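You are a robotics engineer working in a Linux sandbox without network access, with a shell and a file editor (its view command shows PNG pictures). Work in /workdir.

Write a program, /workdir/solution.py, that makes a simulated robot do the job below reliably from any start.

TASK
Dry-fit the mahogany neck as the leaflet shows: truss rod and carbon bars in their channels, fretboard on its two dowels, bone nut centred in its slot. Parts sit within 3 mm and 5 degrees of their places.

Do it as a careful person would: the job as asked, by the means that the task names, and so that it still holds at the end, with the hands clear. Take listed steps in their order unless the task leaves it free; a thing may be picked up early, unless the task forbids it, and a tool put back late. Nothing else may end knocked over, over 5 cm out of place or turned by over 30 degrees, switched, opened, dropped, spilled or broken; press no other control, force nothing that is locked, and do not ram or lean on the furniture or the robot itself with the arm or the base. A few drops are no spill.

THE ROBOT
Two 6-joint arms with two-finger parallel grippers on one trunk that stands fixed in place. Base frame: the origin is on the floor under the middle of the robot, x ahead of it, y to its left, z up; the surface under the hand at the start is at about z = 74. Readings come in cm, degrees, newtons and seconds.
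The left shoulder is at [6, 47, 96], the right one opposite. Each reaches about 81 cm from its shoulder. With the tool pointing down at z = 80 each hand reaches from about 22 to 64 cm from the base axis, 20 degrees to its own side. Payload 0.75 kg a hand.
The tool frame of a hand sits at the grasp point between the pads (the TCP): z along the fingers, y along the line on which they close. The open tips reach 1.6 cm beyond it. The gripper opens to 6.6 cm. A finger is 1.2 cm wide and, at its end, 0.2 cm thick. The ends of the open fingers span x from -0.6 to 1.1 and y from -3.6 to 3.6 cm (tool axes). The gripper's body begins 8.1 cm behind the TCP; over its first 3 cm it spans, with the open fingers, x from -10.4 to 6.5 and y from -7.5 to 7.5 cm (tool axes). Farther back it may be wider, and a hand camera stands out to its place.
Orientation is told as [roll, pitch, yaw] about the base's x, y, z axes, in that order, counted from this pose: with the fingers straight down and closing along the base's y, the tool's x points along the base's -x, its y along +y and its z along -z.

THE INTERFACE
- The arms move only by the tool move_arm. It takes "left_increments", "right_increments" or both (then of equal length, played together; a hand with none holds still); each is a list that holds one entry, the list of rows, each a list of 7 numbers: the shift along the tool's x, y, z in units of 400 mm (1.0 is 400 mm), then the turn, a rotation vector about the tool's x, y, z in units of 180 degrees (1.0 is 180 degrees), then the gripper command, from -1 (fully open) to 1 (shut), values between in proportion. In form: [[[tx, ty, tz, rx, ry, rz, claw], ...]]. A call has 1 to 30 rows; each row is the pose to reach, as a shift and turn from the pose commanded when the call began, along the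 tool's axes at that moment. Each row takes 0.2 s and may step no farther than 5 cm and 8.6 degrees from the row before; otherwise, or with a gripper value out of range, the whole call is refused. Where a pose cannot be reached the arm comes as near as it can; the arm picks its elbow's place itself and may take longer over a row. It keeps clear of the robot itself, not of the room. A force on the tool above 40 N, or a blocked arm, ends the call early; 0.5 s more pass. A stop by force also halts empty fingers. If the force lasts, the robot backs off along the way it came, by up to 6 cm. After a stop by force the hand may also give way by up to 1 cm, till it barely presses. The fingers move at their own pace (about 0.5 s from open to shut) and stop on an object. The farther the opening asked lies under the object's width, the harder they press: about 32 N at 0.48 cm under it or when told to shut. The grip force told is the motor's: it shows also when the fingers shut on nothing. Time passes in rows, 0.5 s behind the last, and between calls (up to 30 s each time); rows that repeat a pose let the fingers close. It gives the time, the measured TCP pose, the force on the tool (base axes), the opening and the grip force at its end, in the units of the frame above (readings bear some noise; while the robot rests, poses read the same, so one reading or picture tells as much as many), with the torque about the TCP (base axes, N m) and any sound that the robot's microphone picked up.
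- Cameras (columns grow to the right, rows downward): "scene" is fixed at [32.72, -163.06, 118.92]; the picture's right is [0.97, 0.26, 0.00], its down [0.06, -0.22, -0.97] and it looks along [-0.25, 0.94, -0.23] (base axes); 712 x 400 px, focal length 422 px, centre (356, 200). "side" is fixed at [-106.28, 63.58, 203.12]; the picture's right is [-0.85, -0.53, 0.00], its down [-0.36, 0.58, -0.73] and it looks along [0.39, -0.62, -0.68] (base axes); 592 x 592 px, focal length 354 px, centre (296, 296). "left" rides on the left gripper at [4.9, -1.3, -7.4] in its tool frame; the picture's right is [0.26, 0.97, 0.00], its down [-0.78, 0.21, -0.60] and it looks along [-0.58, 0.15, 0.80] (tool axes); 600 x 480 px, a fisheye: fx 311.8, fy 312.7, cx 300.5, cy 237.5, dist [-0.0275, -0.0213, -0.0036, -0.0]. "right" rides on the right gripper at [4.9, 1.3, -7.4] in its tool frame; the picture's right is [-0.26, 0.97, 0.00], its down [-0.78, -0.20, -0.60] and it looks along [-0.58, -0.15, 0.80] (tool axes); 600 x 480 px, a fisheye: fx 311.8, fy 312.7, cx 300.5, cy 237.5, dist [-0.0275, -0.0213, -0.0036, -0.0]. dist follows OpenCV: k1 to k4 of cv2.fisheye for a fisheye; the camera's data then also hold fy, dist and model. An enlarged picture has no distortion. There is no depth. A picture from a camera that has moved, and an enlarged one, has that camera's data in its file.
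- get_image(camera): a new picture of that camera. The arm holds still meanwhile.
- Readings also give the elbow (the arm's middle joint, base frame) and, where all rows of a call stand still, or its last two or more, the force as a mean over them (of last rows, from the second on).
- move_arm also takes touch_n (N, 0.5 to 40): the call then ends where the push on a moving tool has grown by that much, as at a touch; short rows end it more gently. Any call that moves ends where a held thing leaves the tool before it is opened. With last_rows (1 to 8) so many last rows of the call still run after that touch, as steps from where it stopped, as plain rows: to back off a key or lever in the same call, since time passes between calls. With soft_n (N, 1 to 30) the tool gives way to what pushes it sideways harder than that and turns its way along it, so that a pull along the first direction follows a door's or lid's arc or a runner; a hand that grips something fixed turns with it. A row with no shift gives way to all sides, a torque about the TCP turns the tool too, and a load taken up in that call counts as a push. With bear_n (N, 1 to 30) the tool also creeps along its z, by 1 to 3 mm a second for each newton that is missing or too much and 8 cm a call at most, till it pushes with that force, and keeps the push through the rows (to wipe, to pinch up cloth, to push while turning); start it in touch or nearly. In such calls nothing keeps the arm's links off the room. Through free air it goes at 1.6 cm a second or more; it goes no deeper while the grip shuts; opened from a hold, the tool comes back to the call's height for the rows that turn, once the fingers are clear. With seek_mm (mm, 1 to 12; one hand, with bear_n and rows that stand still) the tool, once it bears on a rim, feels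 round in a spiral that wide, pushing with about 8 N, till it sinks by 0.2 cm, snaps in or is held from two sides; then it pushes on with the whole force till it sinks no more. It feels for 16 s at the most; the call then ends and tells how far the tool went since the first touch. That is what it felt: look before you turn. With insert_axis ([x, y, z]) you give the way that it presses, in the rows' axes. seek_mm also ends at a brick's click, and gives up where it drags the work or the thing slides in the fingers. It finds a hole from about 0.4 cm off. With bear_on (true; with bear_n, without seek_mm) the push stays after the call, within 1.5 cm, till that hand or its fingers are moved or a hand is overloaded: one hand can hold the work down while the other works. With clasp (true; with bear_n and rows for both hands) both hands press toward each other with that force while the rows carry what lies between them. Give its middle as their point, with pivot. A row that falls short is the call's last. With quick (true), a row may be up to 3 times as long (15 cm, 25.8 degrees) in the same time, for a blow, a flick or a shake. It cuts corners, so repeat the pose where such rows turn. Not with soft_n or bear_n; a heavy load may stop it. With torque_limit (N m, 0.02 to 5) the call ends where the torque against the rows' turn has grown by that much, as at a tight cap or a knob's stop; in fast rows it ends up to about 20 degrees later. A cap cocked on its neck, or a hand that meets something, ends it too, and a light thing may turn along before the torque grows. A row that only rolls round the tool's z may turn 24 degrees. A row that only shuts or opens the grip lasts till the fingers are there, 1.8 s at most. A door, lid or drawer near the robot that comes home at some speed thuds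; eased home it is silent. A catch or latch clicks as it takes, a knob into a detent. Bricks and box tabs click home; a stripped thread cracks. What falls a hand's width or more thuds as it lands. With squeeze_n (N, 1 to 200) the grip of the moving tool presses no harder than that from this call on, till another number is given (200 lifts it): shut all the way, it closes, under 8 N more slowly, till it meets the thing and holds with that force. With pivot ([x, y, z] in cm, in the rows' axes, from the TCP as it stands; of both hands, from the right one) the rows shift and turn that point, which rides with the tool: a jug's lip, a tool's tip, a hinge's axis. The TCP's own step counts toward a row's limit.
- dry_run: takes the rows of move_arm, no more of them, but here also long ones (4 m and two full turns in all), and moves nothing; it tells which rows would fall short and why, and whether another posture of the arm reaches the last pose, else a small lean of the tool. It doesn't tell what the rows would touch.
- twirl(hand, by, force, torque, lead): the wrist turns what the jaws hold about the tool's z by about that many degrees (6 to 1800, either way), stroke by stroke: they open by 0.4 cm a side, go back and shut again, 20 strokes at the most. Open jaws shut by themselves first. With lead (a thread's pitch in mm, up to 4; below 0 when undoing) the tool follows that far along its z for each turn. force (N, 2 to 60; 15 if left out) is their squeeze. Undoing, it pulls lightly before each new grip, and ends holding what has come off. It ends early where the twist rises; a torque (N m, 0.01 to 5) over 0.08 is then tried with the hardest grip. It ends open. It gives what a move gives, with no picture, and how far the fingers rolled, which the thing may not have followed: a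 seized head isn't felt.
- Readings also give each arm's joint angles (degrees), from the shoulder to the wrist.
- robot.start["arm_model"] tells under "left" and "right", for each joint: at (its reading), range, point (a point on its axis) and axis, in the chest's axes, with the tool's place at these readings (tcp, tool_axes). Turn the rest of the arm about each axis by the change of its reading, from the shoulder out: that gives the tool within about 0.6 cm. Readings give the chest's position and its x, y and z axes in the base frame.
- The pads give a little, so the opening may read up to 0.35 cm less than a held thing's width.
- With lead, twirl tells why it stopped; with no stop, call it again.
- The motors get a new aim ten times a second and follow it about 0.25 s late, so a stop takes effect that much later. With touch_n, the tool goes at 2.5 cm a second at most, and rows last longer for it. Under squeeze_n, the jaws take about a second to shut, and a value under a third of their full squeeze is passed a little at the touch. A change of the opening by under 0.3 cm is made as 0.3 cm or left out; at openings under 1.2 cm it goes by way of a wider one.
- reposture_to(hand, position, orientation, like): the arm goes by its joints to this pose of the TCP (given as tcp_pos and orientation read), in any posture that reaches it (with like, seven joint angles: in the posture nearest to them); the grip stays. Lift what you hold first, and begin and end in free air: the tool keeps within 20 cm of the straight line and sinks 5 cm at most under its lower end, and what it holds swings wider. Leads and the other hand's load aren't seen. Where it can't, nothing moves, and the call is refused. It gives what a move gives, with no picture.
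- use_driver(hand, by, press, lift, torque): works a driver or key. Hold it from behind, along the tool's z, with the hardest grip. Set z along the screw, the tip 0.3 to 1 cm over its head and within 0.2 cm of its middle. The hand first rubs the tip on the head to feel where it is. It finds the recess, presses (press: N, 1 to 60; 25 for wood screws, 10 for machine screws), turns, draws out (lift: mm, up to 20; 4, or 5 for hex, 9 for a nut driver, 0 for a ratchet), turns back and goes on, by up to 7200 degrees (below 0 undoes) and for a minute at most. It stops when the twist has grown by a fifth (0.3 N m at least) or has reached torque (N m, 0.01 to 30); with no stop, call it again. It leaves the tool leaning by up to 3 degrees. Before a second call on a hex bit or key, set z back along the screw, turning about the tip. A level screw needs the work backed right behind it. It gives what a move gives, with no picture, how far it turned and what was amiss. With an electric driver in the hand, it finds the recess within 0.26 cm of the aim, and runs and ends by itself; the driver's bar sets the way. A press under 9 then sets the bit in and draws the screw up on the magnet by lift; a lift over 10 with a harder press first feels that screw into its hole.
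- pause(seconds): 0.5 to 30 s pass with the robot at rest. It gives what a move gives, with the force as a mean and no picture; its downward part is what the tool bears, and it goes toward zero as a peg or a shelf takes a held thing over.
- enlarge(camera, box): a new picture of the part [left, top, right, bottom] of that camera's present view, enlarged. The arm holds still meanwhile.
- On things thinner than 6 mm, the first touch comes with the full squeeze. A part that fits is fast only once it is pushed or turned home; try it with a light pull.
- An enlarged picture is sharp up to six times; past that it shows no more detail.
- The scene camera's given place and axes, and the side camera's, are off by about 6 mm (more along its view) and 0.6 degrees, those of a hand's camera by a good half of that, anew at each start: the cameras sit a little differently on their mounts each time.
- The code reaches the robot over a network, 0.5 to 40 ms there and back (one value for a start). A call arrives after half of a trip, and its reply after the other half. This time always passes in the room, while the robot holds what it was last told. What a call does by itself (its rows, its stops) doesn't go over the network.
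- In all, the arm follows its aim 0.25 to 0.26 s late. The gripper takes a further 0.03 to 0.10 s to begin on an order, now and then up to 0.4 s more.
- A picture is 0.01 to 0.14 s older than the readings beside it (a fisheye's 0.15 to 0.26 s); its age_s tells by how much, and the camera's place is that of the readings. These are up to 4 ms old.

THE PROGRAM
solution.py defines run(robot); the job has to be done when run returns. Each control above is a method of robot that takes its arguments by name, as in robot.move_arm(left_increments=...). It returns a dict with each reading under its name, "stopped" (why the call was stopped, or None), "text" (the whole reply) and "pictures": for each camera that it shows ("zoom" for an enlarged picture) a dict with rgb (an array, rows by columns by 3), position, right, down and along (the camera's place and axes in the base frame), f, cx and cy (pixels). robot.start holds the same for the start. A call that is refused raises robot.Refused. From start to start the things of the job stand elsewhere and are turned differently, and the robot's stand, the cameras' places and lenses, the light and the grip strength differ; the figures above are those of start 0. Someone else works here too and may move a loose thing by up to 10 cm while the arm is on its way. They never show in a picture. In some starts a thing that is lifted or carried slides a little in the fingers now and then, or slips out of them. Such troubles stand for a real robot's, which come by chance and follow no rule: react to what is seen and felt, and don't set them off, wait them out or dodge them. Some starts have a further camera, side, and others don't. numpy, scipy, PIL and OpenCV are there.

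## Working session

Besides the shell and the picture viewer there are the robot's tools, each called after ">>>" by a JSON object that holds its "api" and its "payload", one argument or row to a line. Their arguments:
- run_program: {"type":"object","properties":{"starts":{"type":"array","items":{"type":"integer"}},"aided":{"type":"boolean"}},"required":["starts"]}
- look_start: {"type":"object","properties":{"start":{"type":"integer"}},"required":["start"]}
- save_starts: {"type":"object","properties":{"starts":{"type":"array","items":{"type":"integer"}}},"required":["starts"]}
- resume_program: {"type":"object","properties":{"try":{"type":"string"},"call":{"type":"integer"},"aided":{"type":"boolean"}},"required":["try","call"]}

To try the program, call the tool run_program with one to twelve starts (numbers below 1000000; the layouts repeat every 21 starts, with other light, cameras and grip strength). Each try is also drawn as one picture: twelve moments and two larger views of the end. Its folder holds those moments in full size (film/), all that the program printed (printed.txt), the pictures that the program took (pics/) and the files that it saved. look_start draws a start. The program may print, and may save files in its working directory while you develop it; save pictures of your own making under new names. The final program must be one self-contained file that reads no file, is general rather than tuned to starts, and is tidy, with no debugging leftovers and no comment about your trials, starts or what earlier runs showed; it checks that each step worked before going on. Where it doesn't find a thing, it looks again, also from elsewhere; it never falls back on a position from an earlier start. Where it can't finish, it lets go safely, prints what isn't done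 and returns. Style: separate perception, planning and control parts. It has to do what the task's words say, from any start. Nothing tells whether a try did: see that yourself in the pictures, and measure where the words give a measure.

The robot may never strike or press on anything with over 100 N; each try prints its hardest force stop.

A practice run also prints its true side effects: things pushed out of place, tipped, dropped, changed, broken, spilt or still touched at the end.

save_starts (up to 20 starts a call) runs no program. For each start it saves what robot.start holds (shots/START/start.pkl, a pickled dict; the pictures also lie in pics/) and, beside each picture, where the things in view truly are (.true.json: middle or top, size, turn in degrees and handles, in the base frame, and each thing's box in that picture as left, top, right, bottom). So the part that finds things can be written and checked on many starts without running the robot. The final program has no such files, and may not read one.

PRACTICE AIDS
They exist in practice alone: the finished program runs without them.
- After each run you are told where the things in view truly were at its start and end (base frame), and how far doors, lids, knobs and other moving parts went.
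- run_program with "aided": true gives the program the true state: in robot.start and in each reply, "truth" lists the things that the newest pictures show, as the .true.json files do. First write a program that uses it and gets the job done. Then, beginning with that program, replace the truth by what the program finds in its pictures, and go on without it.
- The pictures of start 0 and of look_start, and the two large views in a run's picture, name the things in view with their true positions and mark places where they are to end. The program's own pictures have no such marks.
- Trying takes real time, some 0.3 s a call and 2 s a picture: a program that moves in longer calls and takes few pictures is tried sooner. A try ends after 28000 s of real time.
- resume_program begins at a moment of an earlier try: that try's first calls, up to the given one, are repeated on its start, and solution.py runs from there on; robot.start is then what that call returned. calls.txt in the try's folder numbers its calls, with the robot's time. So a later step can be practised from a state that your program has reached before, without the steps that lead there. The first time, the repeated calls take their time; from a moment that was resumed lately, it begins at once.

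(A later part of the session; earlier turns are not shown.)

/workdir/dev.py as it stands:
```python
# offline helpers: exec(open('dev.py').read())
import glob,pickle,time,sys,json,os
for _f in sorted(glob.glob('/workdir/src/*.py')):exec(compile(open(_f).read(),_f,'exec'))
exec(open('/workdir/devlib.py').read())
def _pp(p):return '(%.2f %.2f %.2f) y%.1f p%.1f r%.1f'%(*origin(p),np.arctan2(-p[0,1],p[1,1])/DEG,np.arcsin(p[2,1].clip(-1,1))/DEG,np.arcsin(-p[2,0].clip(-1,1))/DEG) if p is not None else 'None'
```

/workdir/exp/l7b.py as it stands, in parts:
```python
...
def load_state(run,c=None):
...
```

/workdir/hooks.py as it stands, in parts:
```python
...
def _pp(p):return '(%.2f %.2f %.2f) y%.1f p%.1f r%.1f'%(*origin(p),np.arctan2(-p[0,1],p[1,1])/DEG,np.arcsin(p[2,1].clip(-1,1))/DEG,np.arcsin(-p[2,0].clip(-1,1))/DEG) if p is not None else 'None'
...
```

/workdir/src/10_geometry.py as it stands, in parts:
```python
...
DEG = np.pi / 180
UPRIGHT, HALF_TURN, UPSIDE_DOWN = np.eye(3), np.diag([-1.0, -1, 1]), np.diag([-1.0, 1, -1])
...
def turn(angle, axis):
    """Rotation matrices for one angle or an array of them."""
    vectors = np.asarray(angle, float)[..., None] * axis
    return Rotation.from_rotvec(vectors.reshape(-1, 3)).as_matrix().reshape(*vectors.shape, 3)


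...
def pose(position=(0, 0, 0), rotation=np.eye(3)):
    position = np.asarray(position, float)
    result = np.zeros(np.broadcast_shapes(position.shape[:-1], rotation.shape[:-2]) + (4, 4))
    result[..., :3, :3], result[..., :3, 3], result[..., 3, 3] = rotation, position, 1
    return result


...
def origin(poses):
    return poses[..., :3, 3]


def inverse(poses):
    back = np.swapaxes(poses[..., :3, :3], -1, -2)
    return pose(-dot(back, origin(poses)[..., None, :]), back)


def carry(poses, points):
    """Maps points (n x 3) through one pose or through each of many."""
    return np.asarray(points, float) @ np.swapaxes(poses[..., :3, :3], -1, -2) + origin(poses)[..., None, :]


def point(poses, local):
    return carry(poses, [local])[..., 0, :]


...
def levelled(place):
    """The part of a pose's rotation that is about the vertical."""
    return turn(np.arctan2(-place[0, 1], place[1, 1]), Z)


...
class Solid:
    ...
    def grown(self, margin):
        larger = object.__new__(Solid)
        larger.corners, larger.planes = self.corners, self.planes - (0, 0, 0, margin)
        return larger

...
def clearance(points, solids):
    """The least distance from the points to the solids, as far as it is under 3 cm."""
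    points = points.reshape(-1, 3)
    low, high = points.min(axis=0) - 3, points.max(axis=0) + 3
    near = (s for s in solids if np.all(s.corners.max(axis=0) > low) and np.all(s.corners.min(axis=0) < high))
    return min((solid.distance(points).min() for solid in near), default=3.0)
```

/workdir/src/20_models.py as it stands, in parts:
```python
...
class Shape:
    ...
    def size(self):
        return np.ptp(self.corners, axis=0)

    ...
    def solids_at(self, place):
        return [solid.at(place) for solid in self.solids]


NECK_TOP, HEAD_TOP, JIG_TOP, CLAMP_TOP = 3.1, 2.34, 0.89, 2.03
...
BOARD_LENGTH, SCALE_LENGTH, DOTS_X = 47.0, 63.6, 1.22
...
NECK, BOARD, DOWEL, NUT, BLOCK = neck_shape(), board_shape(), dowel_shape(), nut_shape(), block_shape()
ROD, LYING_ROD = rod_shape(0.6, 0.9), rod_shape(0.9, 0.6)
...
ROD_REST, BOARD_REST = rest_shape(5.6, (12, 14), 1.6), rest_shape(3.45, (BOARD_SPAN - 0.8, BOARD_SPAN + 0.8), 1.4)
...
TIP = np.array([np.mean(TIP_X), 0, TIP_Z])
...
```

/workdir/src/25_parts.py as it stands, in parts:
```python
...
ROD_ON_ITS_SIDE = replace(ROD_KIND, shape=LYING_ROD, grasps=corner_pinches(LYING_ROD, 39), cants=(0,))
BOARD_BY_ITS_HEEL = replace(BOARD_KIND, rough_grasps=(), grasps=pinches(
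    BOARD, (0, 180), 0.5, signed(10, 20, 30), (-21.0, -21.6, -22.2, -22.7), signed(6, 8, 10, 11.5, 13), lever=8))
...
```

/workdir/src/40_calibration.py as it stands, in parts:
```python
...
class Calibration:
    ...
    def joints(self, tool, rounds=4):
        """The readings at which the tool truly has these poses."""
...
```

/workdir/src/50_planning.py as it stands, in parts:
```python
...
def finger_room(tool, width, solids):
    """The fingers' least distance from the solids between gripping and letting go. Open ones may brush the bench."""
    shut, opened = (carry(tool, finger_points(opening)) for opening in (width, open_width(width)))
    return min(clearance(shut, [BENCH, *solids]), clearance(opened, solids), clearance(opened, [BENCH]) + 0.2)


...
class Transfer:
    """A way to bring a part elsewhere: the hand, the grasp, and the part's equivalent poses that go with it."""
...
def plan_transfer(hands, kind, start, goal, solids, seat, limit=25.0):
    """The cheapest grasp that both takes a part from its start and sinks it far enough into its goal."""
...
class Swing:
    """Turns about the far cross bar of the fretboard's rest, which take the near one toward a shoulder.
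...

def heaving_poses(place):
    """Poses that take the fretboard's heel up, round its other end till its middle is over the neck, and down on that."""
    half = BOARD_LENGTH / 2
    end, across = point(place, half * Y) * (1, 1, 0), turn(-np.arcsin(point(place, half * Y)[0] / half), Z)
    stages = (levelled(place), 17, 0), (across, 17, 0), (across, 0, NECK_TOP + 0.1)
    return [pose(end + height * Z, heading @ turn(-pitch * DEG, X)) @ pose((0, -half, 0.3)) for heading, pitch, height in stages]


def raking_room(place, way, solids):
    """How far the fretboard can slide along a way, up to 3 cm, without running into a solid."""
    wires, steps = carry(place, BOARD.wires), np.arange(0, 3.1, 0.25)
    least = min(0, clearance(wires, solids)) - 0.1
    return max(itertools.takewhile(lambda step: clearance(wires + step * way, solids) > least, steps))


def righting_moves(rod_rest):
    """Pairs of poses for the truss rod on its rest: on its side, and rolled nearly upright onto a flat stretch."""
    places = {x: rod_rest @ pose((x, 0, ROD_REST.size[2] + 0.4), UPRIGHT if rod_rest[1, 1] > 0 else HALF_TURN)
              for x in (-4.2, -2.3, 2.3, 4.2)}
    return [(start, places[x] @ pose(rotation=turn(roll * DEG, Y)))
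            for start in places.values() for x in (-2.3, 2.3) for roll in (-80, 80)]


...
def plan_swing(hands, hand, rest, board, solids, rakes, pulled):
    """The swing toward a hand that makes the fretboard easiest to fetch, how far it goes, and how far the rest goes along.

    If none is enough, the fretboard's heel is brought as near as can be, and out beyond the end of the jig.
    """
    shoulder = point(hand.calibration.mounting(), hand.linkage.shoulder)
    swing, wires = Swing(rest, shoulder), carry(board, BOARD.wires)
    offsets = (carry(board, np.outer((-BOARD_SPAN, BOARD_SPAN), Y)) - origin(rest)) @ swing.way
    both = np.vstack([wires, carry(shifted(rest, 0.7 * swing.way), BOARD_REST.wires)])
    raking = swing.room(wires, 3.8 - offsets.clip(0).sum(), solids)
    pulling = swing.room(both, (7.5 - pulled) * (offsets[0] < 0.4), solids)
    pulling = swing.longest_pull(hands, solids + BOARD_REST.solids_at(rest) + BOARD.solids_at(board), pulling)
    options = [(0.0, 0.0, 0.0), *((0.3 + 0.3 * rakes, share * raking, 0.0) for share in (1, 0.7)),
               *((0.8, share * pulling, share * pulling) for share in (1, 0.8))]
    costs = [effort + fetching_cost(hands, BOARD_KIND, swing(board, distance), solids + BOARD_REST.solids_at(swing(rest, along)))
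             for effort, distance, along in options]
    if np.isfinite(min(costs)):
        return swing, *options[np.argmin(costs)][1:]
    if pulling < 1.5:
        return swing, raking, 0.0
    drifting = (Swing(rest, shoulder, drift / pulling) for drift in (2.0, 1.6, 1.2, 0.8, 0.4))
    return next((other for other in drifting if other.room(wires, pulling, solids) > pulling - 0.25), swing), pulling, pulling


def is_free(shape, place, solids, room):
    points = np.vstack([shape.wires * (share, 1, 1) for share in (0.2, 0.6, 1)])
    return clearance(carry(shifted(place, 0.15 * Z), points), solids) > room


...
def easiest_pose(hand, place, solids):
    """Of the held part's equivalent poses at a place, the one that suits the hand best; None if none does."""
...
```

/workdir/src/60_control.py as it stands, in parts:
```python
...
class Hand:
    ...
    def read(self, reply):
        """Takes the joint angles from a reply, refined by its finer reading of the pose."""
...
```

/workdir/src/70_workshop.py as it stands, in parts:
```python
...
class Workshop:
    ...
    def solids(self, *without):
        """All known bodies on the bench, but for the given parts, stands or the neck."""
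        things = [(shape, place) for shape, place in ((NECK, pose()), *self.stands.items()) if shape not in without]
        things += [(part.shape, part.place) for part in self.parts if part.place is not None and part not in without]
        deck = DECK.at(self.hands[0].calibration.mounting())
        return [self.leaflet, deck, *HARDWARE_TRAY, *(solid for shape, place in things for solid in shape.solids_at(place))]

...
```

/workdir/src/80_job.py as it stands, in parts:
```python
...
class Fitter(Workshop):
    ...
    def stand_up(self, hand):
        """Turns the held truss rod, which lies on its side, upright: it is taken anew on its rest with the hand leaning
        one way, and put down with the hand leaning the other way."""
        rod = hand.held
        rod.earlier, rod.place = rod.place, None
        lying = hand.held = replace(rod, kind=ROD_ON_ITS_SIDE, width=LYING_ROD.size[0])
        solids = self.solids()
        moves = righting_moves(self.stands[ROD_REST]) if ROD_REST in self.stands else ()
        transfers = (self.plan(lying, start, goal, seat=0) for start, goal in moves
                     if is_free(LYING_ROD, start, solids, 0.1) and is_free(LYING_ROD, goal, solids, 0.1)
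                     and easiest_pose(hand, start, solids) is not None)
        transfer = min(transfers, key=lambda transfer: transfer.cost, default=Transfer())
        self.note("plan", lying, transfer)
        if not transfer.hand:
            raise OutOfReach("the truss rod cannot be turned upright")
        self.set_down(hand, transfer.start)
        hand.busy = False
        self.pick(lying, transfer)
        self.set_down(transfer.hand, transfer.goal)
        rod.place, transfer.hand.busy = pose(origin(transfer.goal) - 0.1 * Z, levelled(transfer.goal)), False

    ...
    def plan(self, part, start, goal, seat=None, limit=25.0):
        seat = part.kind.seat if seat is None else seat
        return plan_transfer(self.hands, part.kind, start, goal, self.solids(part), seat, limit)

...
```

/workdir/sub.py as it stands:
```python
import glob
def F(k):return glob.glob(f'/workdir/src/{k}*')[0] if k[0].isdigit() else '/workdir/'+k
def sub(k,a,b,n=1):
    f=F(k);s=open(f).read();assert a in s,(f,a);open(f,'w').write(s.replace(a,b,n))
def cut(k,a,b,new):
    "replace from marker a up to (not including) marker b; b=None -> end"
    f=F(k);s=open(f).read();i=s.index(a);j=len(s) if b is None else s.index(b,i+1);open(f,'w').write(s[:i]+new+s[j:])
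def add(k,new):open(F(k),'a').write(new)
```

```bash
cd /workdir && export OPENBLAS_NUM_THREADS=1 && cat > exp/l7c.py <<'EOF'
exec(open('/workdir/exp/l7b.py').read().split("if __name__")[0])
for run in ('043_start154','043_start175','042_start133'):
    w=load_state(run,850);b=w.parts[5];h=w.hands[0];rest=w.stands[BOARD_REST];P=pose(origin(b.place)*(1,1,0)+1.7*Z,levelled(b.place))
    S=w.solids(b,BOARD_REST);rakes=0;pulled=0
    for k in range(4):
        sw,d,pl=plan_swing(w.hands,h,rest,P,S,rakes,pulled)
        print(run,_pp(P),'d %.1f pull %.1f drift %.2f'%(d,pl,sw.drift))
        if d<.5:break
        P=sw(P,d);rest=sw(rest,pl);rakes+=not pl;pulled+=pl
    Sg=[s.grown(.2) for s in S+BOARD_REST.solids_at(rest)]
    t=plan_transfer(w.hands,BOARD_BY_ITS_HEEL,P,heaving_poses(P)[-1],Sg,0);print('heel',point(P,(0,-23.5,0)),t.cost)
    if t.hand:
        g=t.grasp['tool'];print(point(g,TIP),g[:3,2],'room',finger_room(P@g,t.grasp['width'],S))
        for Q in [P]+heaving_poses(P):print(_pp(Q),(h.calibration.joints(Q@g)/DEG).round())
        Q=heaving_poses(P)[-1];w.stands[BOARD_REST]=rest;b.place=Q;t=w.plan(b,Q,BOARD_KIND.goals[0]);print('then',t.cost)
EOF
python3 exp/l7c.py; python3 - <<'EOF'
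import json
L=json.load(open('/workdir/exp/layouts.json'))['7'];print(L['neck'],[r[3] for r in L['board rest']],[r[3] for r in L['fretboard'][0]])
EOF
```

```text
043_start154 (11.99 -13.24 1.70) y3.7 p0.0 r-0.0 d 3.1 pull 3.1 drift 0.65
043_start154 (10.57 -15.25 1.70) y-2.7 p0.0 r-0.0 d 0.0 pull 0.0 drift 0.00
heel [  9.475 -38.726   1.7  ] inf
043_start175 (11.92 -13.29 1.70) y3.8 p0.0 r-0.0 d 3.1 pull 3.1 drift 0.65
043_start175 (10.50 -15.30 1.70) y-2.5 p0.0 r-0.0 d 0.0 pull 0.0 drift 0.00
heel [  9.457 -38.78    1.7  ] inf
042_start133 (11.92 -13.24 1.70) y3.8 p0.0 r-0.0 d 3.1 pull 3.1 drift 0.65
042_start133 (10.50 -15.26 1.70) y-2.5 p0.0 r-0.0 d 0.0 pull 0.0 drift 0.00
heel [  9.478 -38.733   1.7  ] inf
[63.0, -15.4] [11.900000000000006, -13.200000000000001, 0.0, 1.0] [11.900000000000006, -13.200000000000001, 1.7, 1.0]
```

```bash
cd /workdir && export OPENBLAS_NUM_THREADS=1 && python3 - <<'EOF'
from sub import *
cut('50','    drifting = (Swing(','\n\n\ndef is_free','''    drifting = (Swing(rest, shoulder, drift / pulling) for drift in (1.8, 1.5, 1.2, 0.9, 0.6))
    roomy = (other for other in drifting if clearance(carry(other(board, pulling), BOARD.wires), solids) > 0.55)
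    return next(roomy, swing), pulling, pulling''')
EOF
python3 exp/l7c.py;python3 mock.py 154 board quiet 2>&1 | cut -c1-200 | tail -12
```

```text
043_start154 (11.99 -13.24 1.70) y3.7 p0.0 r-0.0 d 3.1 pull 3.1 drift 0.48
043_start154 (10.54 -14.75 1.70) y-2.7 p0.0 r-0.0 d 2.8 pull 0.0 drift 0.00
043_start154 (9.14 -14.62 1.70) y-8.4 p0.0 r-0.0 d 0.0 pull 0.0 drift 0.00
heel [  5.712 -37.865   1.7  ] 11.042735661630413
[ -0.012 -21.261  -0.725] [ 0.196  0.174 -0.965] room 0.27297232498314017
(9.14 -14.62 1.70) y-8.4 p0.0 r-0.0 [ -6.  68.  33.   8.  69. -88.]
(9.31 -13.51 7.16) y-8.4 p-17.0 r-0.0 [  2.  68.  12. -11.  92. -80.]
(0.60 -10.28 7.16) y-32.4 p-17.0 r-0.0 [ 12.  27.  88. -17.  64. -39.]
(0.00 -11.22 3.50) y-32.4 p0.0 r-0.0 [  3.  30. 106.   1.  31. -54.]
then 1.925717304079693
043_start175 (11.92 -13.29 1.70) y3.8 p0.0 r-0.0 d 3.1 pull 3.1 drift 0.48
043_start175 (10.47 -14.80 1.70) y-2.5 p0.0 r-0.0 d 2.7 pull 0.0 drift 0.00
043_start175 (9.12 -14.68 1.70) y-8.1 p0.0 r-0.0 d 0.0 pull 0.0 drift 0.00
heel [  5.82  -37.948   1.7  ] 11.490558726431379
[  0.    -21.6    -0.863] [ 0.225  0.    -0.974] room 0.13897177691943563
(9.12 -14.68 1.70) y-8.1 p0.0 r-0.0 [-3. 67. 35. -3. 67. 99.]
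(9.27 -13.58 7.16) y-8.1 p-17.0 r-0.0 [  4.  68.  12. -21.  92. 102.]
(0.59 -10.42 7.16) y-31.9 p-17.0 r-0.0 [ 14.  30.  84. -25.  73. 146.]
(0.00 -11.37 3.50) y-31.9 p0.0 r-0.0 [  7.  31. 103. -16.  39. 142.]
then 1.9547214877293067
042_start133 (11.92 -13.24 1.70) y3.8 p0.0 r-0.0 d 3.1 pull 3.1 drift 0.48
042_start133 (10.47 -14.76 1.70) y-2.5 p0.0 r-0.0 d 2.8 pull 0.0 drift 0.00
042_start133 (9.08 -14.63 1.70) y-8.2 p0.0 r-0.0 d 0.0 pull 0.0 drift 0.00
heel [  5.712 -37.884   1.7  ] 10.945789357710508
[  0.    -21.6    -0.784] [ 0.199  0.    -0.98 ] room 0.30041479497105916
(9.08 -14.63 1.70) y-8.2 p0.0 r-0.0 [-3. 68. 32. -3. 69. 98.]
(9.23 -13.52 7.16) y-8.2 p-17.0 r-0.0 [  4.  68.  12. -21.  93. 102.]
(0.59 -10.36 7.16) y-32.0 p-17.0 r-0.0 [ 14.  30.  83. -23.  73. 145.]
(0.00 -11.31 3.50) y-32.0 p0.0 r-0.0 [  6.  32. 102. -14.  40. 140.]
then 1.8387315705653098
PULL 3.4 right
RAKE 2.1 right
[  1 c0 2s] plan fretboard right cost 10.2 tip [0 -21.6 -0.71] z [0.17 0 -0.98] y [0.98 0 0.17] q [-4 67 34 -1 69 94] [5 31 102 -9 39 134] to (0.00 -11.31 3.50) y-31.7
[  2 c0 2s] plan fretboard right cost 1.5 tip [0 0.47 -0.03] z [0 0.34 -0.94] y [1 0 0] q [15 53 61 17 53 128] [16 65 36 20 74 101] to (0.00 -8.54 3.40) y-0.0
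[  3 c0 4s] plan nut left cost 8.1 tip [0.36 1.18 0.69] z [-0.18 -0.77 -0.62] y [0.96 0 -0.28] q [-55 42 105 86 46 -158] [-47 68 42 51 34 -89] to (0.00 15.28 3.40) y90.0
[  4 c0 4s] room 0.3
   sank 0N[0 0 -0.65]
[  5 c0 4s] inside 0.45
All parts are seated.
MOCK 154 calls 115 pics 82 t 256 seated [1, 1, 1, 1, 1, 1, 1]
```

```bash
cd /workdir && export OPENBLAS_NUM_THREADS=1 && python3 - <<'EOF'
from sub import *
cut('50','def heaving_poses(','def raking_room','''def heaving_poses(place):
    """Poses that take the fretboard's heel up and round its other end till its middle is over the neck, then down on that."""
    x, y, z = point(place, (0, BOARD_LENGTH / 2, -0.3))
    start, end = np.arctan2(-place[0, 1], place[1, 1]), -np.arcsin(2 * x / BOARD_LENGTH)
    stages = (0, 3, max(0, z - 0.5)), (0.15, 8.5, 0), (1, 17, 0), (1, 0, NECK_TOP + 0.1)
    return [pose((x, y, height), turn(start + share * (end - start), Z) @ turn(-pitch * DEG, X)) @ pose((0, -BOARD_LENGTH / 2, 0.3))
            for share, pitch, height in stages]


''')
EOF
python3 exp/l7c.py | head -12; cat mockall.sh; cat > exp/lyrod.py <<'EOF'
exec(open('/workdir/exp/l7b.py').read().split("if __name__")[0])
import glob
for s in (126,127,128,129,130,131,132,154,134,135,115,117,139,121,123,143,125,110,107,108):
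    run=[r.split('/')[-1] for r in glob.glob(f'/workdir/runs/04[23]_start{s}')]
    if not run:continue
    w=load_state(run[-1]);rod=w.parts[0]
    if ROD_REST not in w.stands or rod.place is None:print(s,'no rest');continue
    t=w.plan(rod,rod.place,ROD_KIND.goals[0]);hand=t.hand
    if not hand:print(s,'no plan');continue
    rod.hold=inverse(t.grasp['tool']);rod.place=None
    ly=hand.held=replace(rod,kind=ROD_ON_ITS_SIDE,width=.9);S=w.solids();t0=time.time()
    R=w.stands[ROD_REST]
    T=[w.plan(ly,a,b,seat=0) for a,b in righting_moves(R) if is_free(LYING_ROD,a,S,.1) and is_free(LYING_ROD,b,S,.1) and easiest_pose(hand,a,S) is not None]
    b=min(T,key=lambda t:t.cost,default=Transfer())
    print(s,s%21,len(T),sum(np.isfinite(t.cost) for t in T),'%.1f'%b.cost,'%.0fs'%(time.time()-t0),end=' ')
    if b.hand:
        g=b.grasp['tool'];J=b.hand.calibration.joints
        print(b.hand.side,(inverse(R)@b.start)[0,3].round(1),(inverse(R)@b.goal)[0,3].round(1),(b.start@g)[:3,2].round(2),(b.goal@g)[:3,2].round(2),(J(b.start@g)/DEG).round(),(J(b.goal@g)/DEG).round(),end='')
    print()
EOF
python3 exp/lyrod.py
```

```text
043_start154 (11.99 -13.24 1.70) y3.7 p0.0 r-0.0 d 3.1 pull 3.1 drift 0.48
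043_start154 (10.54 -14.75 1.70) y-2.7 p0.0 r-0.0 d 2.8 pull 0.0 drift 0.00
043_start154 (9.14 -14.62 1.70) y-8.4 p0.0 r-0.0 d 0.0 pull 0.0 drift 0.00
heel [  5.712 -37.865   1.7  ] 11.042735661630413
[ -0.012 -21.261  -0.725] [ 0.196  0.174 -0.965] room 0.27297232498314017
(9.14 -14.62 1.70) y-8.4 p0.0 r-0.0 [ -6.  68.  33.   8.  69. -88.]
(9.15 -14.57 2.43) y-8.4 p-3.0 r-0.0 [ -5.  66.  33.   5.  71. -86.]
(7.76 -14.06 3.77) y-12.0 p-8.5 r-0.0 [ -2.  54.  50.  -3.  66. -78.]
(0.60 -10.28 7.16) y-32.4 p-17.0 r-0.0 [ 12.  27.  88. -17.  64. -39.]
(0.00 -11.22 3.50) y-32.4 p0.0 r-0.0 [  3.  30. 106.   1.  31. -54.]
then 1.925717304079693
043_start175 (11.92 -13.29 1.70) y3.8 p0.0 r-0.0 d 3.1 pull 3.1 drift 0.48
#!/bin/bash
# mockall.sh layouts...
export OPENBLAS_NUM_THREADS=1;mkdir -p /tmp/m
echo $@ | tr ' ' '\n' | xargs -P2 -I{} sh -c 'timeout 250 python3 mock.py {} quiet > /tmp/m/{}.txt 2>&1'
for i in $@; do echo "L$i $(tail -n1 /tmp/m/$i.txt | sed 's/.*seated//; s/, //g' | cut -c1-100) $(grep -E 'room 0.[0-3]|Setb|RAKE|PULL' /tmp/m/$i.txt | sed -E 's/^\[[^]]*\] //' | tr '\n' ';' | cut -c1-90) $(grep -E "plan ${P:-nut}" /tmp/m/$i.txt | sed -E 's/^.*plan [a-z]+ //; s/ tip .* z / /; s/ q .*//; s/([[ (-])0\./\1./g' | tr '\n' ';')"; done | cut -c1-200
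126 0 0 0 inf 0s 
127 1 0 0 inf 0s 
128 2 0 0 inf 0s 
129 3 0 0 inf 0s 
130 4 0 0 inf 0s 
131 5 0 0 inf 0s 
132 6 0 0 inf 0s 
154 7 0 0 inf 0s 
134 8 0 0 inf 0s 
135 9 0 0 inf 0s 
115 10 0 0 inf 0s 
117 12 0 0 inf 0s 
139 13 0 0 inf 0s 
121 16 0 0 inf 0s 
123 18 0 0 inf 0s 
143 17 0 0 inf 0s 
125 20 0 0 inf 0s 
110 5 0 0 inf 0s 
107 2 0 0 inf 0s 
108 3 0 0 inf 0s 
```

```bash
cd /workdir && export OPENBLAS_NUM_THREADS=1 && python3 - <<'EOF'
from sub import *
sub('50','ROD_REST.size[2] + 0.4), UPRIGHT','ROD_REST.size[2] + 0.45), UPRIGHT')
sub('80','is_free(LYING_ROD, start, solids, 0.1) and is_free(LYING_ROD, goal, solids, 0.1)','is_free(LYING_ROD, start, solids, 0) and is_free(LYING_ROD, goal, solids, 0)')
sub('80','pose(origin(transfer.goal) - 0.1 * Z,','pose(origin(transfer.goal) - 0.2 * Z,')
EOF
sed -i 's/S,.1)/S,0)/g' exp/lyrod.py; python3 exp/lyrod.py
```

```text
126 0 12 1 1.4 1s right 4.2 2.3 [ 0.63  0.01 -0.78] [-0.66 -0.01 -0.75] [  38.   25.  133. -114.   26.   59.] [ 20.  52.  74.  16.  93. -74.]
127 1 12 0 inf 0s 
128 2 12 0 inf 0s 
129 3 12 1 1.5 1s right 4.2 2.3 [ 0.63  0.07 -0.78] [-0.65 -0.07 -0.75] [  47.   24.  136. -112.   29.   63.] [ 27.  49.  81.  17.  90. -72.]
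130 4 12 0 inf 0s 
131 5 12 0 inf 0s 
132 6 12 0 inf 0s 
154 7 4 0 inf 0s 
134 8 12 1 1.0 1s right 4.2 2.3 [ 0.63  0.01 -0.78] [-0.66 -0.01 -0.75] [  50.   31.  121.  -91.   29. -144.] [ 30.  58.  62.  17.  98. 110.]
135 9 12 1 1.4 1s right 4.2 2.3 [ 0.63  0.05 -0.78] [-0.65 -0.06 -0.75] [  44.   28.  128. -111.   24.   55.] [ 27.  56.  65.  11.  97. -68.]
115 10 12 1 0.8 1s right 4.2 2.3 [ 0.63 -0.05 -0.78] [-0.65  0.05 -0.75] [ 54.  27. 128. -86.  33.  52.] [ 28.  48.  82.  23.  87. -63.]
117 12 6 0 inf 1s 
139 13 12 1 0.8 1s right 4.2 2.3 [ 0.63  0.   -0.78] [-0.66 -0.   -0.75] [  67.   33.  117.  -74.   39. -139.] [ 41.  53.  72.  23.  89. 124.]
121 16 12 1 2.7 1s right 4.2 2.3 [ 0.63  0.01 -0.78] [-0.66 -0.01 -0.75] [  30.   29.  125. -118.   21.   51.] [ 17.  62.  54.  10. 104. -76.]
123 18 12 1 1.3 0s right 4.2 2.3 [ 0.63  0.04 -0.78] [-0.65 -0.04 -0.75] [  47.   31.  120.  -94.   24. -138.] [ 29.  61.  55.  17.  99. 114.]
143 17 12 1 1.8 0s right 4.2 2.3 [ 0.63 -0.02 -0.78] [-0.66  0.03 -0.75] [  42.   33.  116.  -93.   24. -144.] [ 25.  66.  46.  13. 103. 116.]
125 20 12 1 1.0 1s right 4.2 2.3 [ 0.63  0.   -0.78] [-0.66 -0.   -0.75] [  47.   26.  132. -106.   28.   60.] [ 26.  50.  78.  15.  90. -66.]
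110 5 12 0 inf 0s 
107 2 12 0 inf 0s 
108 3 12 1 1.6 1s right 4.2 2.3 [ 0.63  0.07 -0.78] [-0.65 -0.07 -0.75] [  47.   24.  137. -113.   29.   64.] [ 27.  49.  81.  17.  90. -72.]
```

```bash
cd /workdir && ls && wc -l src/*
```

```text
__pycache__
att.py
brief.sh
build.py
c.sh
d.sh
det.py
detall.sh
dev.py
devlib.py
exp
hooks.py
log.sh
mock.py
mockall.sh
mont.py
pics
plot.py
refit.py
runs
shots
show.py
slips.py
solution.py
src
src_bak_025
src_bak_031
src_bak_034
src_bak_035
src_bak_036
src_bak_037
src_bak_038
src_bak_039
src_bak_042
src_bak_043
src_bak_043b
start0
sub.py
v
    26 src/00_head.py
   184 src/10_geometry.py
   270 src/20_models.py
   207 src/25_parts.py
   393 src/30_perception.py
   126 src/40_calibration.py
   404 src/50_planning.py
   184 src/60_control.py
   338 src/70_workshop.py
   526 src/80_job.py
  2658 total
```

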